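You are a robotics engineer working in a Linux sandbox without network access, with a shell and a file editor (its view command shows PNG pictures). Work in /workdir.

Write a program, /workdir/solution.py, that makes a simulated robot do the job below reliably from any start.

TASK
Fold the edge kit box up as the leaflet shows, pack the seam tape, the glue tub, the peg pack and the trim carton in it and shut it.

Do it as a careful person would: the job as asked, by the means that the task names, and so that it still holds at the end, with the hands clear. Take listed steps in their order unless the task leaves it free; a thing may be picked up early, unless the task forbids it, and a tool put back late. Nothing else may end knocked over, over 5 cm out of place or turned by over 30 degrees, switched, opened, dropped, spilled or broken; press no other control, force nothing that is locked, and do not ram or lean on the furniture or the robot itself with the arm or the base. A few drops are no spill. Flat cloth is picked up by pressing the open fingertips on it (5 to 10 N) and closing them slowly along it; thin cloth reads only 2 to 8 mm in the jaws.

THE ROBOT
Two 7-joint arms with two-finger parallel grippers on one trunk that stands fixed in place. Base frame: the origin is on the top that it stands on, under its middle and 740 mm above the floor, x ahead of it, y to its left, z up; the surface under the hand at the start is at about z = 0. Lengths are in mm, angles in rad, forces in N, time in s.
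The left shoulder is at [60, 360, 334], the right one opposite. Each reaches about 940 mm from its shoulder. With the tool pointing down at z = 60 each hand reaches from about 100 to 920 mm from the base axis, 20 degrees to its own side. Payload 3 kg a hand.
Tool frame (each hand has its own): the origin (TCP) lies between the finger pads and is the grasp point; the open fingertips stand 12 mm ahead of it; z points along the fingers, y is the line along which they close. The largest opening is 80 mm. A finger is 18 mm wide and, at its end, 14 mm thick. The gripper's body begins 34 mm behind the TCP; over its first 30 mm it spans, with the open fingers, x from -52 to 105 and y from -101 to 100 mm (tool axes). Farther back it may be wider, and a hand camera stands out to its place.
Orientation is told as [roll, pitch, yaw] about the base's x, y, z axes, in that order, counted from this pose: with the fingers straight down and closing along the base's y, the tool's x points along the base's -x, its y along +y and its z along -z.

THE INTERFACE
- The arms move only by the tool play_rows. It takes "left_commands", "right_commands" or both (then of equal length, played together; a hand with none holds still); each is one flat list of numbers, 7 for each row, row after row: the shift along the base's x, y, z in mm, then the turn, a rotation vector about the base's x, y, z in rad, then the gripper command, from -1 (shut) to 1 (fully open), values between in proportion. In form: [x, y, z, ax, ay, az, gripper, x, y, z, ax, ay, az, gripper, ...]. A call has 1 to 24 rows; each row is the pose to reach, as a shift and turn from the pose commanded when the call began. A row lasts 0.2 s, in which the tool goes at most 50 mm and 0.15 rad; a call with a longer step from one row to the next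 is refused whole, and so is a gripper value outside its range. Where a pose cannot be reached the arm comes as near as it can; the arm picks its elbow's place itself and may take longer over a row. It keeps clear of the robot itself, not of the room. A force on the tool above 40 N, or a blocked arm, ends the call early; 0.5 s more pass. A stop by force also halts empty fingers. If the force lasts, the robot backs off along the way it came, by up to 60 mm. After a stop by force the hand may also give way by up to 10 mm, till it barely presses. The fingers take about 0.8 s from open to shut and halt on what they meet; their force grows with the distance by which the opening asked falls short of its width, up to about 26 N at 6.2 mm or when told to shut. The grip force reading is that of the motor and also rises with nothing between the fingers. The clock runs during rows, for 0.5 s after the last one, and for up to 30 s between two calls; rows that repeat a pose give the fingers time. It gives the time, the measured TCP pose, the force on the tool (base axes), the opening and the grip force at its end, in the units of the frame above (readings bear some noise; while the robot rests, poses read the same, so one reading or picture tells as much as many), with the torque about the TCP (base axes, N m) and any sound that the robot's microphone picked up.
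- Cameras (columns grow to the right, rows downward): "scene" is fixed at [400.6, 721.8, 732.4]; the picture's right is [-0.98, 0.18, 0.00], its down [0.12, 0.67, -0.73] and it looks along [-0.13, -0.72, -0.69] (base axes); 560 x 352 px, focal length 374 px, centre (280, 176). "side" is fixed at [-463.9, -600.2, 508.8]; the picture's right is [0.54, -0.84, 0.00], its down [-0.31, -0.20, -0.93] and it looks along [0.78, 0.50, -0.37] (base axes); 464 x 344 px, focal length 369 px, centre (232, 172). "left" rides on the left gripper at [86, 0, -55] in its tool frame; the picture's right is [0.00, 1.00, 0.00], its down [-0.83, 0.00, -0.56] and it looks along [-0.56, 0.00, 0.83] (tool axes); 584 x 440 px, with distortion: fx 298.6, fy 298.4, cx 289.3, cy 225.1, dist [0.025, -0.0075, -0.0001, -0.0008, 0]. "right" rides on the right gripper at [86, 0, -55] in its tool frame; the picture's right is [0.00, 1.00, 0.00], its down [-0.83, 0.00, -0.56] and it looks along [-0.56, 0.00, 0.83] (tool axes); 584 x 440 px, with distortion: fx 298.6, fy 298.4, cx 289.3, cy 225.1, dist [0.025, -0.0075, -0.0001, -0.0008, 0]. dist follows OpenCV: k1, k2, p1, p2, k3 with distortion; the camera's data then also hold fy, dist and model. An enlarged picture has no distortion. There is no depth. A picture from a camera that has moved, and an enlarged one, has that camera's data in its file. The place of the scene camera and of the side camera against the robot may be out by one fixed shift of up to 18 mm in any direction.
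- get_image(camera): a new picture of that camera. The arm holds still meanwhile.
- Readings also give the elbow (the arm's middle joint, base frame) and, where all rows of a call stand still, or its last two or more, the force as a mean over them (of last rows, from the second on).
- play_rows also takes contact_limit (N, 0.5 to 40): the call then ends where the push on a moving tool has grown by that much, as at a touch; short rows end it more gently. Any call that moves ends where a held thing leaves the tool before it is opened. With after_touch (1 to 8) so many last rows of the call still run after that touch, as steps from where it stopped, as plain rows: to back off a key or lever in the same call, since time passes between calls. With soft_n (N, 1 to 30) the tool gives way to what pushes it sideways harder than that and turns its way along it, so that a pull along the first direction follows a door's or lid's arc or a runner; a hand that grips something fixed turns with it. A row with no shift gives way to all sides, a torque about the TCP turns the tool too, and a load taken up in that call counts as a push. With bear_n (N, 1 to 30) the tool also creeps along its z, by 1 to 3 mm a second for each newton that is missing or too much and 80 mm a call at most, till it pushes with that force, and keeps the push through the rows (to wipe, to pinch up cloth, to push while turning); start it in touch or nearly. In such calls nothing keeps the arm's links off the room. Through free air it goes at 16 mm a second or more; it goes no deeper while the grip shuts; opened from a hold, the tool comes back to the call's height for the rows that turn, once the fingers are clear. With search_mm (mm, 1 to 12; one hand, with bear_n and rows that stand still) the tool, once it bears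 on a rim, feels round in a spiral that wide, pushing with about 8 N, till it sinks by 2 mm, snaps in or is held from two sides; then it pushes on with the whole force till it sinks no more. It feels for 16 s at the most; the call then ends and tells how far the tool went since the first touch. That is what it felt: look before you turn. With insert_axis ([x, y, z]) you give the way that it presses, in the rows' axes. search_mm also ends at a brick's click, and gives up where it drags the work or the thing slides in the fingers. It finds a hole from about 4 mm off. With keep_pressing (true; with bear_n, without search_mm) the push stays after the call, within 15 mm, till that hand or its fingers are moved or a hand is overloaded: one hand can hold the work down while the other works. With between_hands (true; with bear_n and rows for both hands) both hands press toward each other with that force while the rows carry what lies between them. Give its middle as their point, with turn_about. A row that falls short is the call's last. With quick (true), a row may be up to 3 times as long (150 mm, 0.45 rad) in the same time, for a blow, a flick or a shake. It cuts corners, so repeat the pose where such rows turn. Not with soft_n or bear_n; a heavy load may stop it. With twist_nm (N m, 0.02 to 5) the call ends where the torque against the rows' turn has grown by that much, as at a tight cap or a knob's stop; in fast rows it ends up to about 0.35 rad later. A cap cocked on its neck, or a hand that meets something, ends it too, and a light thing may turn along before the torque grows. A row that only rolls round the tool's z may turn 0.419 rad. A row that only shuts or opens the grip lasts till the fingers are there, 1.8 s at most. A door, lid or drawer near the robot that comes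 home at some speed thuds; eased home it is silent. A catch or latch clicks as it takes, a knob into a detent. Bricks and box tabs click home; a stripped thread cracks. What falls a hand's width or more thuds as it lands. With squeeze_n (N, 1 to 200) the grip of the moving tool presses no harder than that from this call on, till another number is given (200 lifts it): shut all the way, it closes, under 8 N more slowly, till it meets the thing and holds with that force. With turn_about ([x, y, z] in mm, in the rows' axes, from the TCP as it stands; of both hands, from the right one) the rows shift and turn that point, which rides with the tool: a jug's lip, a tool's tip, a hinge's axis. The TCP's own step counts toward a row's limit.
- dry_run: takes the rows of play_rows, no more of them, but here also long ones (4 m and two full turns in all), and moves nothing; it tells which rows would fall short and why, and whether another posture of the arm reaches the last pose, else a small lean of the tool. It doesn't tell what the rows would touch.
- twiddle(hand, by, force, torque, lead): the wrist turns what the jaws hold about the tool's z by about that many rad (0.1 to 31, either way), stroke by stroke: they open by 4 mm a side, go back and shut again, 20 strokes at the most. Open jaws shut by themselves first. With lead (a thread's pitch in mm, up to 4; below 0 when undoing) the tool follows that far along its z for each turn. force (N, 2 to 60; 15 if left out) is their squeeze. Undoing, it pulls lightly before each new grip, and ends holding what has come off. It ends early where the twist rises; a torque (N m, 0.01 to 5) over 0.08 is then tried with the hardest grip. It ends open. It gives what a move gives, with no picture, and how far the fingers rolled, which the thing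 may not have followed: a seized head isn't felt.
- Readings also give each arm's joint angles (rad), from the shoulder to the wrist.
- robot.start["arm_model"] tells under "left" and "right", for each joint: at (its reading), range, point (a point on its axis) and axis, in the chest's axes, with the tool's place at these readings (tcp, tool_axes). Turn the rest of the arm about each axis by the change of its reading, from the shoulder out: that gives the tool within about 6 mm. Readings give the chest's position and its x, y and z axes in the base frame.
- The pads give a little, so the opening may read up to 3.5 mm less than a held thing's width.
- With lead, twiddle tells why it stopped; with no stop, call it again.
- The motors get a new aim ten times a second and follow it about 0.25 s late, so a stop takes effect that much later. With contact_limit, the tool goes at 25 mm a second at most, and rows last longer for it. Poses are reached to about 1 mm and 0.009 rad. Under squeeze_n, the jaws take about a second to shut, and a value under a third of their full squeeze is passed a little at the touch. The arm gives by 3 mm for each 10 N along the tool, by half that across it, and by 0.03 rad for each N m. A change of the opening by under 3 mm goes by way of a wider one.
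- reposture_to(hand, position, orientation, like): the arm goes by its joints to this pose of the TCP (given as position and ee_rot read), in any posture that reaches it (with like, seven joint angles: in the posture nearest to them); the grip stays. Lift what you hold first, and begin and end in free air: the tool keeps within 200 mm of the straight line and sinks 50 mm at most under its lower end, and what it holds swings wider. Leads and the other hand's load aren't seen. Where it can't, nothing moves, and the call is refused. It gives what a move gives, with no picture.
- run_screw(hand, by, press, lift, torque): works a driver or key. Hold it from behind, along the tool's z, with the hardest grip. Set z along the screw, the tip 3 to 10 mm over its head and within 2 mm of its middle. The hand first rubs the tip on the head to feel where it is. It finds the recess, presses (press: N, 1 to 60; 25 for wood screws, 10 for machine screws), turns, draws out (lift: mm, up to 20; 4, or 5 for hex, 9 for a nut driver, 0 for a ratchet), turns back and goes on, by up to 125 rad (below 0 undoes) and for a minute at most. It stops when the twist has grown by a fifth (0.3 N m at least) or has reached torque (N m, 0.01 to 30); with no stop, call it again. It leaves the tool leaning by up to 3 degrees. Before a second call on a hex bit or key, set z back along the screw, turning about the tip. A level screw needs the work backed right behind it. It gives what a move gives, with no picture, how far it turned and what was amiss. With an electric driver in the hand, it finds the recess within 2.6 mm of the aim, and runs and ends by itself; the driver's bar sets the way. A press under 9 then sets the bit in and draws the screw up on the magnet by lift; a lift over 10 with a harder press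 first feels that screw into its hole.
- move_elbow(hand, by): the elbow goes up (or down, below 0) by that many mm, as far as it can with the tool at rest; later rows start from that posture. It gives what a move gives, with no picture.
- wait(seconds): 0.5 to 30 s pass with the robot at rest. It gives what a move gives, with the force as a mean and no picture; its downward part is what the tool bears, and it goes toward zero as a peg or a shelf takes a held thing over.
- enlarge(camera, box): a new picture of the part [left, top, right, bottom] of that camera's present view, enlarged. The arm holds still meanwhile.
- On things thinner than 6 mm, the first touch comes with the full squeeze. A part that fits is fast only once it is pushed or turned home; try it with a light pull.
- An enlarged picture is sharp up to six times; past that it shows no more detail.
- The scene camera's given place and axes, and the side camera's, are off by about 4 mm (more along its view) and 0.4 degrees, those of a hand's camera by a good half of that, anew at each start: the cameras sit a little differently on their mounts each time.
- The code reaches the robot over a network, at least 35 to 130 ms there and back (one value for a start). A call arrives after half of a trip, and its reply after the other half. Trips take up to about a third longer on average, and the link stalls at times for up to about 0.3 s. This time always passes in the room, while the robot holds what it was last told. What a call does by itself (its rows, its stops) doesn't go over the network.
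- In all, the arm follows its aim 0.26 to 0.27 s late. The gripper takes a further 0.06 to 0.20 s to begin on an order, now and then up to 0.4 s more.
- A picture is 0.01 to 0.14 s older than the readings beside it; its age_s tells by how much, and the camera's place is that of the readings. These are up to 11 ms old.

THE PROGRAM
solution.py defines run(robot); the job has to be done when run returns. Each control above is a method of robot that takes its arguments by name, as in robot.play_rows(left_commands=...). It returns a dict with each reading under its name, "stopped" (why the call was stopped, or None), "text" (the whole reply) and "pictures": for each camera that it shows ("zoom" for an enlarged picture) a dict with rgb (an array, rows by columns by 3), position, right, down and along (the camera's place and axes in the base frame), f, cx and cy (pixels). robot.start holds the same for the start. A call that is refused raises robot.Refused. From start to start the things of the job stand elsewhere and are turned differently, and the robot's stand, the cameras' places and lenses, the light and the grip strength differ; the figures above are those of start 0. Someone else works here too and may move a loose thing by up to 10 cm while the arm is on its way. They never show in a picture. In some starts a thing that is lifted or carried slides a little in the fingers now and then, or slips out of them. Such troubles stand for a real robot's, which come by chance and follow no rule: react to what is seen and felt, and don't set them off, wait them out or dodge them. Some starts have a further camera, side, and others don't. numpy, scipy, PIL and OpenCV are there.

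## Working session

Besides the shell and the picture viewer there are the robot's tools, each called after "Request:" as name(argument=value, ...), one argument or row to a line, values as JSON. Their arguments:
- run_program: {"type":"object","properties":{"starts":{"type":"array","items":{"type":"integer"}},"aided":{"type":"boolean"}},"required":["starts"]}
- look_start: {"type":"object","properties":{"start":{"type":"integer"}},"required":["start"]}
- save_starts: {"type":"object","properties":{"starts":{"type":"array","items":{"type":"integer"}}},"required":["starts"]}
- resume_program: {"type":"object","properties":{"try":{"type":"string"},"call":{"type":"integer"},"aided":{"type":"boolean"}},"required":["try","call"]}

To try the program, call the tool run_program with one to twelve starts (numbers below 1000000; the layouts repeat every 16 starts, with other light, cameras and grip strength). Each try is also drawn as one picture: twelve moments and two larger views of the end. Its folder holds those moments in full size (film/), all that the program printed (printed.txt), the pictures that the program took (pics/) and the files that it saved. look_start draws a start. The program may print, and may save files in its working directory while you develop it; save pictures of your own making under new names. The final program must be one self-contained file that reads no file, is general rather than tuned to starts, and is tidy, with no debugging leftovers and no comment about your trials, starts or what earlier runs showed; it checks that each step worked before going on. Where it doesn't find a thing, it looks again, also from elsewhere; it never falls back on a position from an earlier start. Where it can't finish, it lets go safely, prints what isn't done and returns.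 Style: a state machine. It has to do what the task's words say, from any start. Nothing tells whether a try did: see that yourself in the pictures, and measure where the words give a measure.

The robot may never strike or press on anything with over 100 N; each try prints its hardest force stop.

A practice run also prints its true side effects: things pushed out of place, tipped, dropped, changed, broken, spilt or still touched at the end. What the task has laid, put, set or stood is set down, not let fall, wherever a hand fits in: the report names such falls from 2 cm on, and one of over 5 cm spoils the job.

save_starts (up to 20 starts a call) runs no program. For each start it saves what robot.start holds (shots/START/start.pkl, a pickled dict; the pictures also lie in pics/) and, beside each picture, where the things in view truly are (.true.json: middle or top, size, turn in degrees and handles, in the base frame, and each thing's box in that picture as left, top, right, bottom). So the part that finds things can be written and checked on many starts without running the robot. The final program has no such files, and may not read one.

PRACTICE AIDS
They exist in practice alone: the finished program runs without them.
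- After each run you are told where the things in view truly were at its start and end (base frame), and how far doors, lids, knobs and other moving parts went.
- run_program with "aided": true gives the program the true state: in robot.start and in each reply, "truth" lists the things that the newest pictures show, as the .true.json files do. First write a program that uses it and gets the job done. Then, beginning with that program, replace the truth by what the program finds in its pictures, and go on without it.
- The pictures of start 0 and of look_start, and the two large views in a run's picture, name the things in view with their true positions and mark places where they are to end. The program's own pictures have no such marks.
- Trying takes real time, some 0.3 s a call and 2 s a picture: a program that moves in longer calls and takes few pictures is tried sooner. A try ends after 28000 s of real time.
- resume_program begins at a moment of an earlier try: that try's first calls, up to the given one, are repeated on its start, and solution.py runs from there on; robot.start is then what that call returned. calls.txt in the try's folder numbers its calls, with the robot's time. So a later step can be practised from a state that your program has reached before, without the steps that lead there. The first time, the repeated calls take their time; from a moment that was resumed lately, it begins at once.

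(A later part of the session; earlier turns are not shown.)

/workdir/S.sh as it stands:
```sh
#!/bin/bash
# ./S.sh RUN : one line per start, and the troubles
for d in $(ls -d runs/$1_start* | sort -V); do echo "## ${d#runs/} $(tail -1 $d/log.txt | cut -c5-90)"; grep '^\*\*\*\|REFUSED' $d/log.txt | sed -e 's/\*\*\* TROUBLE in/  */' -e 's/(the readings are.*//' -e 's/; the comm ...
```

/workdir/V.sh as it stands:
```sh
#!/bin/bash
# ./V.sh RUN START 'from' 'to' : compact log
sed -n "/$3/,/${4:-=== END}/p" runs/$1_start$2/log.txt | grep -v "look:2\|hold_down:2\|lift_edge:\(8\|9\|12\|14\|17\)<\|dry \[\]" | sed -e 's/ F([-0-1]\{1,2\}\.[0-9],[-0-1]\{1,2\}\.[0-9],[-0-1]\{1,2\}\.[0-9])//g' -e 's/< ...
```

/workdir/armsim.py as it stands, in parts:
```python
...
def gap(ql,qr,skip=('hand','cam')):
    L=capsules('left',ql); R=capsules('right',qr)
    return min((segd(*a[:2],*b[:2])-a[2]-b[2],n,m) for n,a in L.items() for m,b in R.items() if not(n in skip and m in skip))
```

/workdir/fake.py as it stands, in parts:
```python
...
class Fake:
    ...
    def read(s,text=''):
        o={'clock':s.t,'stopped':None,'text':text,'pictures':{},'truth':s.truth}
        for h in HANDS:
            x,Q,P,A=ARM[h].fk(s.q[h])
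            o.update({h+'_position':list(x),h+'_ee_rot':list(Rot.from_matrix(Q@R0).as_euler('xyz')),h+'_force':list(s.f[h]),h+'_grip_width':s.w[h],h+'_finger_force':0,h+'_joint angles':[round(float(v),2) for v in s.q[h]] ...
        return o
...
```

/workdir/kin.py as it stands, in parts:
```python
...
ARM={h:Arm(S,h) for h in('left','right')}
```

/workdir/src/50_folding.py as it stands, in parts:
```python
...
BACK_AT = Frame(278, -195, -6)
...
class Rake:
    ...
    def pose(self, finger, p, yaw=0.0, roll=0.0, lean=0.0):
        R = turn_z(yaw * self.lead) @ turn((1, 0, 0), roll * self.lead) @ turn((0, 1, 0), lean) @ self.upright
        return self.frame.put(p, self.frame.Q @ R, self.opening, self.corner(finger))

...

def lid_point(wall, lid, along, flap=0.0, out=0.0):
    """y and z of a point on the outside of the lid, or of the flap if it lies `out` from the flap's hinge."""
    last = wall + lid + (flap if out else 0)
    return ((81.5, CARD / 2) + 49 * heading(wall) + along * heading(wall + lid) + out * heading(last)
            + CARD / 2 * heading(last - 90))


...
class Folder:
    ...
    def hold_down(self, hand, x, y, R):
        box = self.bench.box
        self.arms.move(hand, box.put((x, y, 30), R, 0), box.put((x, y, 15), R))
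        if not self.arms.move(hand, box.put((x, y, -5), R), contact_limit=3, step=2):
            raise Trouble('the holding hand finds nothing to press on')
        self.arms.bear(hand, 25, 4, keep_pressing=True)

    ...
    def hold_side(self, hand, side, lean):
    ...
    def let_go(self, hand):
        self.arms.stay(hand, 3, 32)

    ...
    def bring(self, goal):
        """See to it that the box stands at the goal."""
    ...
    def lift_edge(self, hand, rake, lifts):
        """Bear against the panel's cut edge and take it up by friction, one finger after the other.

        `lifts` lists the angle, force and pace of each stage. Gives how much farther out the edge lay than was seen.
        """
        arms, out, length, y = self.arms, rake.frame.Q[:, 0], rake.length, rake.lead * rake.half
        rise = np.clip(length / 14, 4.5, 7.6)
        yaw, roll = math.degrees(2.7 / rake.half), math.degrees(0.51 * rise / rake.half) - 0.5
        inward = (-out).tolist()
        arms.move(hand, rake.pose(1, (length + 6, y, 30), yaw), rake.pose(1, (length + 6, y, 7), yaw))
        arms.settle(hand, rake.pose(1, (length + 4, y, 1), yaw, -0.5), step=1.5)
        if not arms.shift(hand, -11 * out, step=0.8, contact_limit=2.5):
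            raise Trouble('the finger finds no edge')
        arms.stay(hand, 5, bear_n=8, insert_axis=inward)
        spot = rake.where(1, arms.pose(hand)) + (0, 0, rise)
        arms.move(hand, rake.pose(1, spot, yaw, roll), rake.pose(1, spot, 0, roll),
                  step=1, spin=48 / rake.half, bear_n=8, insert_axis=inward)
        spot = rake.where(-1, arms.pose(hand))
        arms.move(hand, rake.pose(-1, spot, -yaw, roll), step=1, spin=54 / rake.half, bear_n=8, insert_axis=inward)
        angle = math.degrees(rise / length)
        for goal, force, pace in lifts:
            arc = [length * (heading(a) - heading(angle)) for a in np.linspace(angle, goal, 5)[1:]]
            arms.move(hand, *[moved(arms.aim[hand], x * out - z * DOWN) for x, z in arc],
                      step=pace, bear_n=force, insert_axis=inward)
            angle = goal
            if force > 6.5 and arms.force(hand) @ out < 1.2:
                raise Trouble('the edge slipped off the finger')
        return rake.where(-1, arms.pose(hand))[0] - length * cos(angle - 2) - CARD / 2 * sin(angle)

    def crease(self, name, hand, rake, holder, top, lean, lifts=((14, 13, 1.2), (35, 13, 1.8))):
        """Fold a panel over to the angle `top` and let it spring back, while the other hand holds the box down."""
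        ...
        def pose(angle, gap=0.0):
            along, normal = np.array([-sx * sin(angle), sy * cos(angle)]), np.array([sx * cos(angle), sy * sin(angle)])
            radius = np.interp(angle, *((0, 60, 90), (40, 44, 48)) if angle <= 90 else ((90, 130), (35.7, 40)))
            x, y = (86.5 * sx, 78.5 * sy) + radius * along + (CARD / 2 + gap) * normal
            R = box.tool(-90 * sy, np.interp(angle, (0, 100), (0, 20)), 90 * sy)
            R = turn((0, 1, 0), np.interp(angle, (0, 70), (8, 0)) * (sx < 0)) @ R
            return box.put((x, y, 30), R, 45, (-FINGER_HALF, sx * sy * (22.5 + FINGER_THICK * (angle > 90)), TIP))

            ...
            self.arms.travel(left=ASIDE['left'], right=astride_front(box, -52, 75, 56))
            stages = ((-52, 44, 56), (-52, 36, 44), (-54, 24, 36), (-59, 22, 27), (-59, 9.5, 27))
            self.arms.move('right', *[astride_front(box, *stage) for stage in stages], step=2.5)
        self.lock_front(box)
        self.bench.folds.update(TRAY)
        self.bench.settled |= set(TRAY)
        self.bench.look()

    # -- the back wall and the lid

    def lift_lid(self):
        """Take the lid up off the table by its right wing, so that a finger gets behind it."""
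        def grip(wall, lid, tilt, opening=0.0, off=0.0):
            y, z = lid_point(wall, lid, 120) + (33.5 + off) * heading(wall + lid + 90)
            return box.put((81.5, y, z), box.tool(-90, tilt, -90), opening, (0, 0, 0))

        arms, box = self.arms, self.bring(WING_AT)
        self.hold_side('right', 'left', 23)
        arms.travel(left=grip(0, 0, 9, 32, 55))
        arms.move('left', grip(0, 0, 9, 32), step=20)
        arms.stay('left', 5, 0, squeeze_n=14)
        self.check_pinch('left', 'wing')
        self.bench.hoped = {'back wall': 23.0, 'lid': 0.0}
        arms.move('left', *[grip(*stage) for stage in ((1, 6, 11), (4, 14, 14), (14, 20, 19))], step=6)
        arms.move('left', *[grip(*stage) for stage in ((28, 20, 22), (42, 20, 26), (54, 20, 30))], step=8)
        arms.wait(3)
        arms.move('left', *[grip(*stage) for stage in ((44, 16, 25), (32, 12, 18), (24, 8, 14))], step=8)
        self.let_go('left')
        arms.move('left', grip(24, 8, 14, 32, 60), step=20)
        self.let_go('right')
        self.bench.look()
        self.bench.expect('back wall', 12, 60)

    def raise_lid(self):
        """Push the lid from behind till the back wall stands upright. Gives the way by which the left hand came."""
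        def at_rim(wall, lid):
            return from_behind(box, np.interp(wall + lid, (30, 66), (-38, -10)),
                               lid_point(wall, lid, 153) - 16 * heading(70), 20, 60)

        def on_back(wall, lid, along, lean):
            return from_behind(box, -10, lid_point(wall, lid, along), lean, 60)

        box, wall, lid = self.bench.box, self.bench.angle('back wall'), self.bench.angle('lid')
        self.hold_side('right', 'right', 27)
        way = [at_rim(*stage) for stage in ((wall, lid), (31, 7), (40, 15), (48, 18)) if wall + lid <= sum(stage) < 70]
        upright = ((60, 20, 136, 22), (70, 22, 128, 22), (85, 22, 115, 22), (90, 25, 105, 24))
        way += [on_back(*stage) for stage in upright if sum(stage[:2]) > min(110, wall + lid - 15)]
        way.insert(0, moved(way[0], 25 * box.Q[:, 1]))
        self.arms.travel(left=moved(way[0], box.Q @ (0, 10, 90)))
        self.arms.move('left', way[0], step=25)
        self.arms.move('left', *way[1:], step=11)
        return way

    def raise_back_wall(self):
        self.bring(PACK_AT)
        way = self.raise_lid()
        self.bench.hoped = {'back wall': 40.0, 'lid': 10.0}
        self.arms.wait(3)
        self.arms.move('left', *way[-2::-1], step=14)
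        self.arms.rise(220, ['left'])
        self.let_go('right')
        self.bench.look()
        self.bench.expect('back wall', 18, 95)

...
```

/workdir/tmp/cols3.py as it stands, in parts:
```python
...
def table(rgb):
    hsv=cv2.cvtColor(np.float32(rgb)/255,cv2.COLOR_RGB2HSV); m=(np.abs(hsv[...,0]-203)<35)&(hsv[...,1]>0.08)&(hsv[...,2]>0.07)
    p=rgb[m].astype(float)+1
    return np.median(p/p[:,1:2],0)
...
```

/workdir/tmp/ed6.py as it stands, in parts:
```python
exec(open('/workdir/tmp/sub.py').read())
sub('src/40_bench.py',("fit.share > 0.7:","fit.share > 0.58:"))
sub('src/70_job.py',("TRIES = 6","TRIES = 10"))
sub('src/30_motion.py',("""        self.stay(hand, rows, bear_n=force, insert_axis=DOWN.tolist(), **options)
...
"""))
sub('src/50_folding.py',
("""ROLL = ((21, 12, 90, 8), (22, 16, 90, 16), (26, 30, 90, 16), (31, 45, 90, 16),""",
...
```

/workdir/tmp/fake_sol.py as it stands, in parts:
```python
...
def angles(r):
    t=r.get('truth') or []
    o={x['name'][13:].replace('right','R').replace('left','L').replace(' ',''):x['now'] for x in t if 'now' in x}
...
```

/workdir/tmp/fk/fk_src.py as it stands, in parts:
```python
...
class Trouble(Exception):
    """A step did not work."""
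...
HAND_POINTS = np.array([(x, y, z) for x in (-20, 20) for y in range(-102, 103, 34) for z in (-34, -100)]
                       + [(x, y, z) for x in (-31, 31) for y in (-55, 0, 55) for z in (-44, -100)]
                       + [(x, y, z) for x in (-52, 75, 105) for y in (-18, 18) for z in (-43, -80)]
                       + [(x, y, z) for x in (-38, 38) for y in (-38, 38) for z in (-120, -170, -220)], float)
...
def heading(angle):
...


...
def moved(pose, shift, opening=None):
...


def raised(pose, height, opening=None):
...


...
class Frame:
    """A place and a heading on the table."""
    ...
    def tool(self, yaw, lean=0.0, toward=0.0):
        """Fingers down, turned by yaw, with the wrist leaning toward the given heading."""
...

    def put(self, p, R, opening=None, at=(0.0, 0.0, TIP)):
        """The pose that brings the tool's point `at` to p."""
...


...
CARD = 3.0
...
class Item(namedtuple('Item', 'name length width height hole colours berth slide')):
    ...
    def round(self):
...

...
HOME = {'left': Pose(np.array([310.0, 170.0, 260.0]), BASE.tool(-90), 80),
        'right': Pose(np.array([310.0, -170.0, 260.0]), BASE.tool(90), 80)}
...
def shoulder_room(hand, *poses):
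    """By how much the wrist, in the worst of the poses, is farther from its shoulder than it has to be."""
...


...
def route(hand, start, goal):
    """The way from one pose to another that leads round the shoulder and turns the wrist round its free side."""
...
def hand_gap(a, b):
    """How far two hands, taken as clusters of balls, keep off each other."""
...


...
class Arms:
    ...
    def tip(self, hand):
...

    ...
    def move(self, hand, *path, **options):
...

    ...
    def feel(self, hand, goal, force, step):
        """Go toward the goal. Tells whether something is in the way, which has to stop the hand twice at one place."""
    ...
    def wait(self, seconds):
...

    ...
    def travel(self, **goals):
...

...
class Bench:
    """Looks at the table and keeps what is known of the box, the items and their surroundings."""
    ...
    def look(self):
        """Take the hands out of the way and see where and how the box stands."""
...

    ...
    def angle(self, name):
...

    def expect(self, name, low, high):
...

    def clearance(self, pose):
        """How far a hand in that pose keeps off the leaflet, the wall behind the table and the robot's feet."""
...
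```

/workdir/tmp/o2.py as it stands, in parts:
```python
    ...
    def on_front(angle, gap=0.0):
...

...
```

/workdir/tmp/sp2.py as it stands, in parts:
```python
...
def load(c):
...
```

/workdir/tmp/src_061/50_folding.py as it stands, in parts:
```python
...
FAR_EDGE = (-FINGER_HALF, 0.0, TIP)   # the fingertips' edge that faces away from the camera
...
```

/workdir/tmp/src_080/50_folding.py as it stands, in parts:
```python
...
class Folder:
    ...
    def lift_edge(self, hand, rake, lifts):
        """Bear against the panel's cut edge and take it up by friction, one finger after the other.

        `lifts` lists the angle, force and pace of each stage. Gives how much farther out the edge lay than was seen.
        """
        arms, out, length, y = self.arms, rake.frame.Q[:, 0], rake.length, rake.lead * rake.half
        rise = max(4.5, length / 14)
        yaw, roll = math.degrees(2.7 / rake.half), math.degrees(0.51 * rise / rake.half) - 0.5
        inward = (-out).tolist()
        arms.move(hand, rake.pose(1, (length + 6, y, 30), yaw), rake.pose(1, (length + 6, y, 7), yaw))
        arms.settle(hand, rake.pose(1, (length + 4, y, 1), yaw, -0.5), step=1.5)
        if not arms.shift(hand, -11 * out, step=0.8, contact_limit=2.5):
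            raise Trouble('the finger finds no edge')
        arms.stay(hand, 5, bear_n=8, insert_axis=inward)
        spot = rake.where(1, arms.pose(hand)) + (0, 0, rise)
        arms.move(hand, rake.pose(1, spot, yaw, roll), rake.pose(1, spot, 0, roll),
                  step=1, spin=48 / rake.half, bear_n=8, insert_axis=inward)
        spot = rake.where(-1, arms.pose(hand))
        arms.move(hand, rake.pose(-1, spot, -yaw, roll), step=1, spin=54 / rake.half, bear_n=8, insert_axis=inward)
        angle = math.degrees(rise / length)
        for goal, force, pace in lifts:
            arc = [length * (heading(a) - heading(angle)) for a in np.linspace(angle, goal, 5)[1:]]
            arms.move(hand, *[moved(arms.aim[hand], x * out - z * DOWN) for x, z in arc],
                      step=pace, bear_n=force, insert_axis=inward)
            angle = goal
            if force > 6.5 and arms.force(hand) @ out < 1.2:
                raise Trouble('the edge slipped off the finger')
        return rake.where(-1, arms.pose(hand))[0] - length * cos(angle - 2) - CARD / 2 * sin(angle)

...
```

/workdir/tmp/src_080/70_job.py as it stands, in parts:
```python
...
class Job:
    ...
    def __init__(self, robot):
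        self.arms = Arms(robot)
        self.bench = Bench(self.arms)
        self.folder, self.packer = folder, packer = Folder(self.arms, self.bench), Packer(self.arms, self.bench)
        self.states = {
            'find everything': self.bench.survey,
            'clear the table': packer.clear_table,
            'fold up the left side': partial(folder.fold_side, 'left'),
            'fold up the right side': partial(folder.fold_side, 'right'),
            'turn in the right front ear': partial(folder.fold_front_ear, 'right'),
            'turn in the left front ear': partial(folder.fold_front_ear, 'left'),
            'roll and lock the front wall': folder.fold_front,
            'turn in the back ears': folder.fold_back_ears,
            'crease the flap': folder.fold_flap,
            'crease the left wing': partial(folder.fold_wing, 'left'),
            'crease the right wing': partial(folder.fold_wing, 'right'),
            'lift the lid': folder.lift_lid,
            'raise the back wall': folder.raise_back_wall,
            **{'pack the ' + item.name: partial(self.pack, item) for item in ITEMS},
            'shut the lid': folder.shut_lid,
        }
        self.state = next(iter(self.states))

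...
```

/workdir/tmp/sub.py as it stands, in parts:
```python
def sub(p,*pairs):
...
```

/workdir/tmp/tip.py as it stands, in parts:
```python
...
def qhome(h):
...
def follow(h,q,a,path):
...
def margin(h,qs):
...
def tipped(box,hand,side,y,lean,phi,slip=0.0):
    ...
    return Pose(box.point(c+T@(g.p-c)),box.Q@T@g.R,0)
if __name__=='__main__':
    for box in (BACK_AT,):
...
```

Request:
resume_program(
  try="079_start208",
  call=326,
  aided=true,
)

```text
start 208: the program ran to its end; ended at 696 s after 36 calls; force stops 0; side effects: none; picture: runs/087_start208/film.png
truly, at the start (base frame, mm): edge kit box middle [216.0, 85.0, 2.0], turned 27.0 degrees; seam tape middle [191.0, -189.0, 10.0], turned -6.0 degrees; edge kit box inside top [215.0, 87.0, 3.0], turned 27.0 degrees; glue tub middle [266.0, -281.0, 12.0], turned -82.0 degrees; peg pack middle [83.0, -235.0, 11.0], turned 92.0 degrees; trim carton middle [406.0, -227.0, 10.0], turned 148.0 degrees; fabric bolt middle [464.0, -480.0, 20.0], turned -89.0 degrees; box leaflet middle [580.0, 83.0, 133.0], turned -99.0 degrees; edge kit box right front ear middle [363.0, 40.0, 2.0], turned to -0.0 degrees (shut 90.0, open 0.0)
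truly, at the end (base frame, mm): edge kit box middle [277.0, -195.0, 2.0], turned -6.0 degrees; seam tape middle [452.0, -311.0, 10.0], turned -5.0 degrees; edge kit box inside top [277.0, -194.0, 3.0], turned -6.0 degrees; glue tub middle [457.0, -374.0, 12.0], turned -82.0 degrees; peg pack middle [531.0, -355.0, 11.0], turned 90.0 degrees; trim carton middle [372.0, -367.0, 10.0], turned 90.0 degrees; edge kit box wall top middle [269.0, -274.0, 51.0], turned to 89.8 degrees (shut 90.0, open 0.0); edge kit box right back ear middle [344.0, -124.0, 26.0], turned to 90.7 degrees (shut 90.0, open 0.0); edge kit box right side middle [363.0, -204.0, 26.0], turned to 89.7 degrees (shut 90.0, open 0.0); edge kit box left back ear middle [226.0, -112.0, 26.0], turned to 90.4 degrees (shut 90.0, open 0.0); edge kit box inner wall middle [270.0, -270.0, 26.0], turned to 89.4 degrees (shut 90.0, open 0.0); edge kit box lid flap middle [308.0, 107.0, 10.0], turned to 0.2 degrees (shut 90.0, open 0.0); edge kit box right front ear middle [326.0, -279.0, 26.0], turned to 89.6 degrees (shut 90.0, open 0.0); edge kit box front wall middle [269.0, -277.0, 26.0], turned to 89.4 degrees (shut 90.0, open 0.0); edge kit box left side middle [191.0, -187.0, 26.0], turned to 89.3 degrees (shut 90.0, open 0.0); edge kit box back wall middle [288.0, -90.0, 3.0], turned to 2.8 degrees (shut 90.0, open 0.0)
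truly, parts that move: edge kit box right front ear turns from 90 (shut) to 0 (open) degrees: -0 at the start, -0 to 90 on the way, 89.6 at the end; edge kit box wall top turns from 90 (shut) to 0 (open) degrees: 90 at the start, 89.7 to 90 on the way, 89.8 at the end; edge kit box right back ear turns from 90 (shut) to 0 (open) degrees: 91.9 at the start, 90.7 to 91.9 on the way, 90.7 at the end; edge kit box right side turns from 90 (shut) to 0 (open) degrees: 89.7 at the start, 89.7 to 89.7 on the way, 89.7 at the end; edge kit box left back ear turns from 90 (shut) to 0 (open) degrees: 91.6 at the start, 90.4 to 91.6 on the way, 90.4 at the end; edge kit box inner wall turns from 90 (shut) to 0 (open) degrees: 89.1 at the start, 89.1 to 89.4 on the way, 89.4 at the end; edge kit box front wall turns from 90 (shut) to 0 (open) degrees: 89.4 at the start, 89.4 to 90.5 on the way, 89.4 at the end; edge kit box left side turns from 90 (shut) to 0 (open) degrees: 89.2 at the start, 89.2 to 89.3 on the way, 89.3 at the end
```

```bash
cd /workdir && ./V.sh 087 208 '=== crease' | cut -c1-190
```

```text
=== crease the flap | call 327 real 1
328    L(44,244,85) w0.1 R(54,-103,88) w0.2 qr(0.88,-0.27,-0.85,3.03,-0.41,0.46,-1.03) |  (277,-195,-5)
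330 hold_down:3   L(44,244,5) w0.1 qr(0.88,-0.27,-0.85,3.04,-0.41,0.46,-1.03) |  (277,-195,-5) touch
331 hold_down:5   L(44,244,4) F(-3,2,21) w0.1 qr(0.88,-0.27,-0.85,3.03,-0.41,0.46,-1.03) |  (277,-195,-5)
332    L(44,244,4) F(-3,1,24) w0.1 R(54,-99,33) w0.2 |  (277,-195,-5)
333    L(44,244,4) F(-4,1,24) w0.1 R(54,-92,34) w0.2 |  (277,-195,-5) touch
334    L(44,244,4) F(-3,1,23) w0.1 R(54,-92,34) F(0,-2,0) w0.2 |  (277,-195,-5) touch
335    L(44,244,4) F(-3,1,24) w0.1 R(54,-91,34) F(1,-7,1) w0.2 |  (277,-195,-5)
336    L(44,241,4) F(-4,2,25) w0.1 R(54,-88,56) F(0,-4,1) w0.2 qr(1.41,-0.07,-1.21,3.01,-0.08,0.29,-1.19) | LID=1 BW=6 (277,-192,-5) tilt8
   off [0.5 0.4 0.7]
337    L(44,233,4) F(-3,2,25) w0.1 R(54,-83,89) F(0,-4,2) w0.2 | LID=5 BW=14 (278,-184,-5) tilt19
   off [ 0.6 -0.9  1.4]
338    L(44,214,4) F(-2,1,24) w0.1 R(55,-73,126) F(0,-3,3) w0.2 | BW=31 (280,-165,-5) tilt35
   off [ 0.6 -1.4  1.9]
339    L(43,182,4) F(-4,2,24) w0.1 R(55,-60,154) F(-1,-2,3) w0.2 | LID=0 BW=54 (283,-133,-6) tilt54
   off [0.7 0.5 0.6]
340    L(-26,131,4) F(-3,0,23) w0.1 R(58,-41,168) F(-0,-1,5) w0.2 | RBE=91 (306,-84,-28) tilt73
   off [0.7 1.5 0.9]
341    L(-56,75,4) F(-3,-1,24) w0.1 R(46,-17,167) F(-1,-3,8) w0.2 |  (326,-48,-49) tilt91
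   off [0.7 1.5 1. ]
342 view:1 img | BW=91
344    L(40,145,4) F(-3,1,24) w0.1 R(57,-44,168) F(-2,-1,7) w0.2 | BW=73 (286,-95,-7) tilt73
   off [0.6 2.1 0.2]
345    L(43,182,4) F(-2,1,23) w0.1 R(55,-60,153) F(-0,-3,5) w0.2 | BW=55 (283,-132,-6) tilt54
   off [0.6 0.8 0.5]
346    L(44,212,4) F(-3,1,24) w0.1 R(54,-73,124) F(0,-5,5) w0.2 | BW=36 (280,-163,-5) tilt36
   off [0.8 1.  0.7]
347    L(44,232,4) F(-3,1,25) w0.1 R(55,-83,87) F(0,-4,2) w0.2 | BW=20 (278,-183,-5) tilt20
   off [ 1.   0.1 -0.2]
348    L(44,241,4) F(-2,0,24) w0.1 R(54,-88,54) F(0,-9,2) w0.2 qr(1.34,-0.03,-1.08,3.01,0.08,0.27,-1.30) | BW=8 (277,-192,-5) tilt7
   off [ 1.1  0.3 -2. ]
349    L(44,244,4) F(-4,2,24) w0.1 R(54,-92,32) F(1,-6,3) w0.2 | BW=0 (277,-195,-5)
   off [ 0.3  0.4 -1.1]
352    L(44,244,4) F(-4,3,24) w0.1 R(53,-102,33) w0.2 | FW=89 (277,-195,-5) tilt1
  FIT ok 0.1s (276,-195,-5) n323 0.97 err(-0,-0,0) BW=3/3 LID=-2/-1
360  wait  |  (277,-195,-5)
  FIT ok 0.1s (276,-196,-5) n323 0.98 err(-0,-0,0) BW=3/3 LID=-1/-1
=== END state=crease the flap call 362 real 86
```

```bash
cd /workdir && python3 - <<'EOF'
exec(open('/workdir/tmp/sub.py').read())
sub('src/50_folding.py',("rise = np.clip(length / 14, 4.5, 7.6)","rise = max(4.5, length / 14)"),
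('''    # -- the back wall and the lid

''','''    # -- the back wall and the lid

    def tip_tray(self, box, angles):
        """Swing the tray through those angles by a finger that bears on its front wall toward the back crease."""
        arms = self.arms
        for start, end in zip(angles, angles[1:]):
            arc = [on_front(box, angle).p - on_front(box, start).p for angle in np.linspace(start, end, 4)[1:]]
            inward = box.Q @ (0, *heading(-(start + end) / 2))
            arms.move('right', *[moved(arms.aim['right'], by) for by in arc],
                      step=4, bear_n=8, insert_axis=inward.tolist())
            if np.linalg.norm(arms.pose('right').p - on_front(box, end).p) > 12:
                raise Trouble('the finger slipped off the front wall')

    def lay_lid_down(self):
        """Press a lid that stands in the air back onto the table."""
        box, wall = self.bring(BACK_AT), self.bench.angle('back wall')
        way = [box.put((0, *lid_point(angle, 0, 70)), box.tool(-90), 0) for angle in np.linspace(wall + 15, 3, 5)]
        self.hold_side('right', 'right', 15)
        self.arms.travel(left=raised(way[0], 90))
        self.arms.move('left', *way, step=8)
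        self.bench.hoped = {'back wall': 3.0, 'lid': 0.0}
        self.arms.wait(5)
        self.arms.move('left', *way[::-1], step=14)
        self.let_go('right')
        self.bench.look()
        self.bench.expect('back wall', -6, 9)

    def fold_back_wall(self):
        """Fold the back wall square, and open it again so that the flap and the wings can be creased on the table.

        Lifting the flat lid would only bend the lid's own crease, so the lid is held down and the tray is tipped.
        """
        if self.bench.angle('back wall') > 9:
            self.lay_lid_down()
        arms, box = self.arms, self.bring(BACK_AT)
        holder = box.tool(-90, 12, 90)
        arms.travel(left=box.put((30, 245, 85), holder, 0), right=raised(on_front(box, 0, 12), 55))
        self.hold_down('left', 30, 245, holder)
        arms.move('right', on_front(box, 0, 8), step=15)
        if not arms.feel('right', on_front(box, 0, -6), 2.5, step=2):
            raise Trouble('the finger finds no front wall')
        self.bench.hoped = {'back wall': 30.0, 'lid': 0.0}
        self.tip_tray(box, (0, 0, 8, 20, 36, 54, 72, 90, 72, 54, 36, 20, 8, 0))
        arms.move('right', on_front(box, 0, 12), step=4)
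        self.bench.look()
        self.bench.expect('back wall', -6, 9)

'''),
('''def lid_point(wall''','''def on_front(box, tilt, gap=0.0):
    """The shut right hand with its fingertips on the front wall of the tray, which is tipped back by that angle."""
    y, z = (81.5, CARD / 2) + (164.5 + gap) * heading(180 - tilt) + 32 * heading(90 - tilt)
    return box.put((62, y, z), box.tool(90, 15, 0), 0, FAR_EDGE)


def lid_point(wall'''))
sub('src/70_job.py',("""            'crease the flap': folder""","""            'crease the back wall': folder.fold_back_wall,
            'crease the flap': folder"""))
EOF
cat > tmp/tip2.py <<'EOF'
exec(open('/workdir/tmp/tip.py').read().split("if __name__")[0])
import glob,pickle,json
for d in ((0,0,0),(-9,0,0),(0,-9,0),(-9,-9,-2.5),(12,0,-4),(-12,-9,4)):
    box=Frame(278+d[0],-195+d[1],-6+d[2]); H=box.put((30,245,4),box.tool(-90,12,90),0)
    ql,el=follow('left',qhome('left'),HOME['left'],route('left',HOME['left'],raised(H,81))+[H])
    path=route('right',HOME['right'],raised(on_front(box,0,12),55))+[on_front(box,0,8)]+[on_front(box,a) for a in range(0,91,10)]
    qr,er=follow('right',qhome('right'),HOME['right'],path)
    print(d,'L',round(el,1),np.round(margin('left',ql),2),'R',round(er,1),np.round(margin('right',qr),2),'room',round(shoulder_room('right',*path[5:])),'arms',[ (round(g[0]),*g[1:]) for g in [min(armsim.gap(ql[-1],q,skip=()) for q in qr[5:])]],'hands',round(min(hand_gap(H,p) for p in path[5:])))
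b=Bench.__new__(Bench); box=BACK_AT; H=box.put((30,245,4),box.tool(-90,12,90),0)
o=[]
for f in sorted(glob.glob('/workdir/runs/0[67]*/snaps.pkl')):
    s=pickle.load(open(f,'rb'))[-1]
    if s['leaflet']:
        b.leaflet,b.wall=Frame(*s['leaflet']),s['wall']
        o.append((int(f.split('start')[1].split('/')[0])%16,round(b.clearance(H)),round(min(b.clearance(on_front(box,a)) for a in range(0,91,10)))))
print({k:(min(x[1] for x in o if x[0]==k),min(x[2] for x in o if x[0]==k)) for k in sorted({x[0] for x in o})})
EOF
python3 tmp/tip2.py 2>&1 | grep -v Warn
```

```text
(0, 0, 0) L 0.0 [0.14 4.  ] R 0.1 [0.06 4.  ] room 42 arms [(12, 'bulge', 'hand')] hands 95
(-9, 0, 0) L 0.0 [0.14 4.  ] R 0.1 [0.04 4.  ] room 33 arms [(9, 'bulge', 'hand')] hands 95
(0, -9, 0) L 0.1 [0.15 4.  ] R 0.1 [0.05 4.  ] room 41 arms [(20, 'bulge', 'hand')] hands 95
(-9, -9, -2.5) L 0.1 [0.15 4.  ] R 0.0 [0.02 4.  ] room 26 arms [(19, 'bulge', 'hand')] hands 95
(12, 0, -4) L 0.1 [0.16 4.  ] R 0.1 [0.06 4.  ] room 45 arms [(20, 'bulge', 'hand')] hands 95
(-12, -9, 4) L 0.1 [0.13 4.  ] R 0.1 [0.05 4.  ] room 38 arms [(6, 'bulge', 'hand')] hands 95
{0: (59, 59), 1: (59, 47), 2: (55, 88), 3: (100, 106), 4: (48, 106), 5: (68, 106), 6: (84, 83), 7: (92, 106), 8: (48, 74), 9: (72, 82), 10: (27, 106), 11: (50, 52), 12: (58, 92), 13: (60, 86), 14: (38, 106), 15: (75, 92)}
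```

```bash
cd /workdir && cat > tmp/tip3.py <<'EOF'
exec(open('/workdir/tmp/tip.py').read().split("if __name__")[0])
def on_front(box, tilt, gap=0.0):
    y, z = (81.5, CARD / 2) + (164.5 + gap) * heading(180 - tilt) + 32 * heading(90 - tilt)
    return box.put((X, y, z), box.tool(YAW, LEAN, 0), 0, FAR_EDGE)
D=((0,0,0),(-9,0,0),(-9,-9,-2.5),(12,0,-4),(-12,-9,4))
for X,YAW,LEAN in ((62,90,15),(66,90,20),(70,90,18)):
  R={}
  for d in D:
    box=Frame(278+d[0],-195+d[1],-6+d[2])
    path=route('right',HOME['right'],raised(on_front(box,0,12),55))+[on_front(box,0,8)]+[on_front(box,a) for a in range(0,91,10)]
    R[d]=follow('right',qhome('right'),HOME['right'],path)[0]
  print(X,YAW,LEAN,'q4',np.round([q[3] for q in R[D[2]]],2),'q3',np.round([q[2] for q in R[D[2]]],1)[::3],'range',ARM['right'].rng[3])
  for hx,hy,yaw,lean,to in ((30,245,-90,12,90),(30,245,-90,18,110),(20,255,-90,16,120),(20,255,-70,16,110),(20,255,-110,16,110)):
    o=[]
    for d in D:
        box=Frame(278+d[0],-195+d[1],-6+d[2]); H=box.put((hx,hy,4),box.tool(yaw,lean,to),0)
        ql,el=follow('left',qhome('left'),HOME['left'],route('left',HOME['left'],raised(H,81))+[H])
        o.append((min(armsim.gap(ql[-1],q,skip=())[0] for q in R[d][5::2]),margin('left',ql)[0],el))
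    print('    ',hx,hy,yaw,lean,to,np.round(np.min(o,0),2), 'low',np.round((H.p+HAND_POINTS@H.R.T)[:,2].min()))
EOF
python3 tmp/tip3.py 2>&1 | grep -v Warn
```

```text
62 90 15 q4 [2.94 2.98 3.   3.01 3.01 2.99 2.95 2.94 2.96 2.96 2.94 2.91 2.86 2.81
 2.76 2.7  2.64] q3 [-0.1 -0.2 -0.3 -0.4 -0.3 -0.2] range [0.10472 3.03687]
     30 245 -90 12 90 [3.423e+01 1.300e-01 3.000e-02] low 36.0
     30 245 -90 18 110 [38.71  0.09  0.05] low 24.0
     20 255 -90 16 120 [39.15  0.07  0.06] low 29.0
     20 255 -70 16 110 [42.58  0.08  0.08] low 28.0
     20 255 -110 16 110 [37.59  0.08  0.04] low 26.0
66 90 20 q4 [2.93 2.96 2.97 2.97 2.95 2.92 2.88 2.87 2.89 2.89 2.87 2.84 2.8  2.75
 2.7  2.64 2.58] q3 [-0.1 -0.3 -0.4 -0.4 -0.3 -0.2] range [0.10472 3.03687]
     30 245 -90 12 90 [3.773e+01 1.300e-01 3.000e-02] low 36.0
     30 245 -90 18 110 [36.1   0.09  0.05] low 24.0
     20 255 -90 16 120 [38.22  0.07  0.06] low 29.0
     20 255 -70 16 110 [40.11  0.08  0.08] low 28.0
     20 255 -110 16 110 [38.63  0.08  0.04] low 26.0
70 90 18 q4 [2.93 2.96 2.98 2.98 2.96 2.93 2.89 2.88 2.9  2.9  2.88 2.85 2.81 2.76
 2.71 2.65 2.59] q3 [-0.1 -0.3 -0.3 -0.4 -0.3 -0.2] range [0.10472 3.03687]
     30 245 -90 12 90 [3.737e+01 1.300e-01 3.000e-02] low 36.0
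     30 245 -90 18 110 [36.47  0.09  0.05] low 24.0
     20 255 -90 16 120 [38.26  0.07  0.06] low 29.0
     20 255 -70 16 110 [40.46  0.08  0.08] low 28.0
     20 255 -110 16 110 [38.3   0.08  0.04] low 26.0
```

```bash
cd /workdir && cat > tmp/tip4.py <<'EOF'
exec(open('/workdir/tmp/tip3.py').read().split("D=(")[0])
X,YAW,LEAN=66,90,20
box=BACK_AT
path=route('right',HOME['right'],raised(on_front(box,0,12),55))+[on_front(box,0,8)]+[on_front(box,a) for a in range(0,91,10)]
qr=follow('right',qhome('right'),HOME['right'],path)[0]
H=box.put((30,245,4),box.tool(-90,12,90),0)
ql=follow('left',qhome('left'),HOME['left'],route('left',HOME['left'],raised(H,81))+[H])[0]
print([(round(g[0]),g[1][:2],g[2][:2]) for g in (armsim.gap(ql[-1],q,skip=()) for q in qr)], np.round(ql[-1],2))
EOF
python3 tmp/tip4.py 2>&1 | grep -v Warn; python3 - <<'EOF'
exec(open('/workdir/tmp/sub.py').read())
sub('src/50_folding.py',("box.put((62, y, z), box.tool(90, 15, 0), 0, FAR_EDGE)","box.put((66, y, z), box.tool(90, 20, 0), 0, FAR_EDGE)"))
EOF
python3 R.py 079 208 'crease the flap' 0 "PATCH_ = lambda job: setattr(job, 'state', 'crease the back wall')"
```

```text
[(116, 'bu', 'ha'), (132, 'bu', 'ha'), (138, 'bu', 'bu'), (143, 'bu', 'bu'), (150, 'bu', 'bu'), (157, 'bu', 'bu'), (129, 'bu', 'bu'), (122, 'bu', 'bu'), (128, 'bu', 'bu'), (130, 'bu', 'bu'), (127, 'bu', 'bu'), (119, 'bu', 'bu'), (105, 'bu', 'bu'), (89, 'bu', 'bu'), (69, 'bu', 'bu'), (45, 'bu', 'ha'), (19, 'bu', 'ha')] [ 0.74  0.43  0.23  2.55  1.24  0.04 -1.96]
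2196 solution.py
call 326 t 616.1
```

Request:
resume_program(
  try="079_start208",
  call=326,
  aided=true,
)

```text
start 208: the program ran to its end; ended at 1235 s after 318 calls; force stops 0; side effects: none; picture: runs/088_start208/film.png
truly, at the start (base frame, mm): edge kit box middle [216.0, 85.0, 2.0], turned 27.0 degrees; seam tape middle [191.0, -189.0, 10.0], turned -6.0 degrees; edge kit box inside top [215.0, 87.0, 3.0], turned 27.0 degrees; glue tub middle [266.0, -281.0, 12.0], turned -82.0 degrees; peg pack middle [83.0, -235.0, 11.0], turned 92.0 degrees; trim carton middle [406.0, -227.0, 10.0], turned 148.0 degrees; fabric bolt middle [464.0, -480.0, 20.0], turned -89.0 degrees; box leaflet middle [580.0, 83.0, 133.0], turned -99.0 degrees; edge kit box right front ear middle [363.0, 40.0, 2.0], turned to -0.0 degrees (shut 90.0, open 0.0)
truly, at the end (base frame, mm): edge kit box middle [317.0, -62.0, 2.0], turned -9.0 degrees; edge kit box inside top [318.0, -60.0, 3.0], turned -9.0 degrees; trim carton middle [332.0, -86.0, 13.0], turned 81.0 degrees; edge kit box wall top middle [305.0, -139.0, 51.0], turned to 89.7 degrees (shut 90.0, open 0.0); edge kit box lid flap middle [306.0, -131.0, 29.0], turned to 86.4 degrees (shut 90.0, open 0.0); edge kit box front wall middle [305.0, -143.0, 26.0], turned to 89.4 degrees (shut 90.0, open 0.0); edge kit box inner wall middle [306.0, -135.0, 26.0], turned to 89.5 degrees (shut 90.0, open 0.0); edge kit box lid middle [318.0, -55.0, 50.0], turned to 93.2 degrees (shut 90.0, open 0.0); edge kit box right lid wing middle [399.0, -70.0, 31.0], turned to 89.4 degrees (shut 90.0, open 0.0); edge kit box right side middle [403.0, -75.0, 26.0], turned to 89.6 degrees (shut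 90.0, open 0.0); edge kit box left lid wing middle [237.0, -45.0, 31.0], turned to 89.6 degrees (shut 90.0, open 0.0); edge kit box left side middle [232.0, -48.0, 26.0], turned to 91.4 degrees (shut 90.0, open 0.0); edge kit box back wall middle [330.0, 20.0, 26.0], turned to 87.5 degrees (shut 90.0, open 0.0); edge kit box left back ear middle [272.0, 25.0, 25.0], turned to 89.5 degrees (shut 90.0, open 0.0); edge kit box right back ear middle [388.0, 7.0, 26.0], turned to 89.4 degrees (shut 90.0, open 0.0); box leaflet middle [580.0, 83.0, 133.0], turned -99.0 degrees
truly, parts that move: edge kit box right front ear turns from 90 (shut) to 0 (open) degrees: -0 at the start, -0 to 90.1 on the way, 89.6 at the end; edge kit box wall top turns from 90 (shut) to 0 (open) degrees: 90 at the start, 89.7 to 90 on the way, 89.7 at the end; edge kit box right back ear turns from 90 (shut) to 0 (open) degrees: 91.9 at the start, 89.4 to 91.9 on the way, 89.4 at the end; edge kit box right side turns from 90 (shut) to 0 (open) degrees: 89.7 at the start, 89.5 to 90 on the way, 89.6 at the end; edge kit box left back ear turns from 90 (shut) to 0 (open) degrees: 91.6 at the start, 89.5 to 91.6 on the way, 89.5 at the end; edge kit box inner wall turns from 90 (shut) to 0 (open) degrees: 89.1 at the start, 89.1 to 89.5 on the way, 89.5 at the end; edge kit box front wall turns from 90 (shut) to 0 (open) degrees: 89.4 at the start, 89.4 to 90.5 on the way, 89.4 at the end; edge kit box left side turns from 90 (shut) to 0 (open) degrees: 89.2 at the start, 89.2 to 91.6 on the way, 91.4 at the end
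Could not pack the seam tape: stopped in row 13 (right hand): the held thing left the tool; the commanded pose is now the measured one.
The box is folded, packed and shut.
```

```bash
cd /workdir && ./S.sh 088; ./V.sh 088 208 '=== crease the back' '=== crease the left' | cut -c1-170; ./V.sh 088 208 '=== lift the lid' '=== pack the seam' | grep 'FIT\|LID\|BW'; ./V.sh 088 208 '=== shut the lid' | grep 'FIT\|LID\|BW\|FL'
```

```text
## 088_start208 END state=None call 644 t1235 real 800
  * pack the seam tape: stopped in row 13 (right hand): the held thing left the tool
=== crease the back wall | call 327 real 1
328 fold_back_wall:9   L(29,245,84) w0.1 R(65,-103,89) w0.2 |  (277,-195,-5)
330 hold_down:3   L(28,244,5) w0.1 |  (277,-195,-5) touch
331 hold_down:5   L(28,244,4) F(-4,-1,21) w0.1 |  (277,-195,-5)
332 fold_back_wall:11   L(28,244,4) F(-4,-2,24) w0.1 R(65,-99,34) w0.2 |  (277,-195,-5)
333 fold_back_wall:12   L(30,244,4) F(-3,-2,24) w0.1 R(66,-93,34) w0.2 |  (276,-195,-5) touch
334 fold_back_wall:12   L(29,244,4) F(-5,0,26) w0.1 R(66,-92,34) F(0,-2,0) w0.2 |  (277,-195,-5) touch
335 tip_tray:6   L(29,244,4) F(-5,0,25) w0.1 R(66,-91,35) F(0,-4,1) w0.2 |  (277,-195,-5)
336 tip_tray:6   L(27,239,4) F(-5,0,23) w0.1 R(66,-89,57) F(1,-3,1) w0.2 | LID=1 (277,-190,-6) tilt8
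337 tip_tray:6   L(24,230,4) F(-4,0,25) w0.1 R(66,-86,89) F(2,-4,2) w0.2 | LID=5 (279,-180,-6) tilt19
338 tip_tray:6   L(13,208,4) F(-5,-0,26) w0.1 R(68,-78,126) F(0,-4,2) w0.2 |  (283,-158,-9) tilt35
339 tip_tray:6   L(-9,172,4) F(-5,-0,24) w0.1 R(70,-61,155) F(-0,-2,2) w0.2 | LID=0 (292,-123,-16) tilt54
340 tip_tray:6   L(-38,126,4) F(-4,-1,25) w0.1 R(69,-39,170) F(0,-1,3) w0.2 |  (305,-84,-28) tilt72
341 tip_tray:6   L(-68,64,4) F(-3,-3,25) w0.1 R(56,-12,170) F(-1,-1,5) w0.2 |  (326,-48,-49) tilt90
342 tip_tray:6   L(-39,125,4) F(-4,-1,25) w0.1 R(69,-38,170) F(-1,-1,7) w0.2 |  (306,-83,-28) tilt73
343 tip_tray:6   L(-8,172,4) F(-4,-1,24) w0.1 R(70,-61,154) F(-1,-5,7) w0.2 |  (292,-122,-15) tilt54
344 tip_tray:6   L(13,207,4) F(-4,0,25) w0.1 R(68,-77,123) F(0,-7,7) w0.2 |  (284,-157,-9) tilt36
345 tip_tray:6   L(24,229,4) F(-5,-0,26) w0.1 R(66,-86,86) F(1,-7,3) w0.2 |  (279,-180,-6) tilt19
346 tip_tray:6   L(29,240,4) F(-3,1,25) w0.1 R(65,-90,53) F(1,-8,2) w0.2 |  (278,-191,-5) tilt7
347 tip_tray:6   L(28,244,4) F(-4,-0,24) w0.1 R(65,-91,31) F(0,-7,5) w0.2 |  (278,-195,-5)
348 fold_back_wall:16   L(29,243,4) F(-5,1,25) w0.1 R(63,-103,32) w0.2 | FW=89 (277,-194,-5) tilt1
  FIT ok 0.1s (277,-195,-5) n320 0.98 err(-0,-0,0) BW=3/3 LID=-1/-1
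=== crease the flap | call 352 real 85
353 crease:4   L(-1,341,67) w79.5 R(2,164,85) w0.0 |  (277,-194,-5)
355 hold_down:3   R(2,165,6) w0.0 |  (278,-194,-5) tilt3 touch
356 hold_down:5   R(2,165,4) F(-2,-3,20) w0.0 |  (278,-194,-5) tilt3
358 lift_edge:10   L(-1,337,0) F(-0,-0,2) w79.4 R(2,165,4) F(-2,-4,25) w0.0 |  (278,-194,-5) tilt3
359 lift_edge:10   L(-1,337,1) F(0,0,3) w79.4 R(2,165,4) F(-2,-4,25) w0.0 |  (278,-194,-5) tilt3
360 lift_edge:10   L(-1,337,0) F(0,-1,3) w79.4 R(2,165,4) F(-3,-4,24) w0.0 |  (278,-194,-5) tilt3
361 lift_edge:11   L(-1,336,1) w79.4 R(2,165,4) F(-2,-5,24) w0.0 |  (278,-194,-5) tilt3 touch
362 lift_edge:13   L(-1,334,0) F(1,6,1) w79.3 R(2,165,4) F(-2,-4,25) w0.0 |  (278,-194,-5) tilt3
363 lift_edge:15   L(-1,332,2) F(1,7,-1) w79.3 R(2,165,4) F(-3,-4,25) w0.0 | FL=5 (278,-194,-5) tilt3
364 lift_edge:18   L(-1,334,2) F(1,8,-0) w79.7 R(2,165,4) F(-2,-4,24) w0.0 |  (278,-194,-5) tilt3
365 lift_edge:22   L(-0,332,7) F(0,12,-1) w79.7 R(2,165,4) F(-2,-3,24) w0.0 | FL=10 (278,-194,-5) tilt3
366 lift_edge:22   L(-1,327,22) F(0,9,1) w79.9 R(2,165,4) F(-2,-4,24) w0.0 | FL=34 (278,-194,-5) tilt3
367 crease:12   L(-0,285,29) F(-0,3,1) w79.4 R(2,164,4) F(-2,-5,25) w0.0 | FL=105 (278,-194,-5) tilt3
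368 crease:13 wait  L(-0,285,29) F(-0,2,1) w79.4 R(2,164,4) F(-2,-4,25) w0.0 |  (278,-194,-5) tilt3
369 crease:14   L(-1,317,21) w79.6 R(2,165,4) F(-2,-4,24) w0.0 | FL=61 (278,-194,-5) tilt3
  FIT ok 0.1s (277,-196,-5) n312 0.97 err(-0,-1,-0) FL=65/61 BW=4/5 LID=-0/-0
=== crease the left wing | call 375 real 144
436 lift_lid:13   L(81,220,96) F(3,7,3) w2.9 R(-86,-45,24) F(-4,-7,0) w2.4 | LID=-4 BW=36 (324,-102,32)
437 lift_lid:14   L(82,122,157) F(4,2,5) w2.9 R(-86,-45,24) F(-2,-5,-0) w2.4 | LID=10 BW=66 (324,-101,32)
439 lift_lid:16   L(82,212,100) F(-2,-3,-1) w2.9 R(-86,-45,23) F(1,2,1) w2.4 | LID=7 BW=30 (323,-99,33)
440 let_go:1   L(83,213,101) w31.7 | LID=1 BW=12 (323,-99,33)
  FIT ok 0.1s (322,-99,33) n332 0.93 err(-0,0,0) BW=14/12 LID=-3/1
  FIT ok 0.1s (316,-56,-9) n315 0.88 err(0,-0,0) BW=15/11 LID=-5/1
463 raise_lid:17   L(-11,132,173) w60.3 | LID=10 (316,-57,-9)
464 raise_lid:17   L(-10,48,142) w60.3 R(86,-45,24) w2.9 | LID=24 BW=90 (316,-57,-9)
466 raise_back_wall:5   L(-37,282,20) w60.3 | LID=6 (316,-57,-9)
467 raise_back_wall:5   L(-37,307,19) w60.3 | FL=48 LID=4 (317,-56,-9)
468 raise_back_wall:6   L(-39,308,208) w60.3 | BW=14 (317,-57,-9)
  FIT ok 0.1s (317,-57,-9) n309 0.87 err(0,-1,-0) BW=18/14 LID=-1/5
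617 raise_lid:17   L(-9,107,172) w60.7 R(86,-45,24) w2.7 | FL=52 LID=16 (318,-58,-9)
618 raise_lid:17   L(-10,48,143) w60.7 | LID=24 BW=90 (318,-58,-9)
619 tuck_flap:26   L(-14,35,123) F(-0,0,2) w50.0 | LID=36 (318,-58,-9)
622 tuck_flap:34   L(-15,9,86) w49.9 | LID=64 (318,-61,-9)
624 tuck_flap:37   R(32,-86,90) w0.0 | LID=66 FL=72 (318,-60,-8)
626 tuck_flap:39   L(-9,91,32) F(0,2,-0) w39.9 | FL=74 (318,-60,-8)
627 tuck_flap:42   R(32,-78,57) w0.0 | BW=89 FL=99 LID=77 (318,-61,-9)
629 tuck_flap:44   L(-15,18,95) w40.4 R(32,-78,56) F(-1,-1,9) w0.0 | FL=94 LID=80 BW=86 (318,-61,-9)
630 tuck_flap:45   L(-14,12,68) F(0,2,5) w39.6 R(32,-78,56) F(-1,-0,9) w0.0 | LID=83 FL=92 (317,-61,-8)
631 tuck_flap:47   L(-14,12,66) F(1,0,2) w40.4 R(33,-128,93) w0.0 | LID=84 (317,-61,-9)
633 shut_lid:7   L(-15,11,65) w40.3 | LID=86 (317,-61,-8)
635 shut_lid:8   L(-16,8,55) w40.0 | LID=93 FL=86 (317,-61,-9)
  FIT ok 0.1s (317,-62,-8) n241 0.97 err(0,-1,-0) BW=108/88 LID=92/93
```

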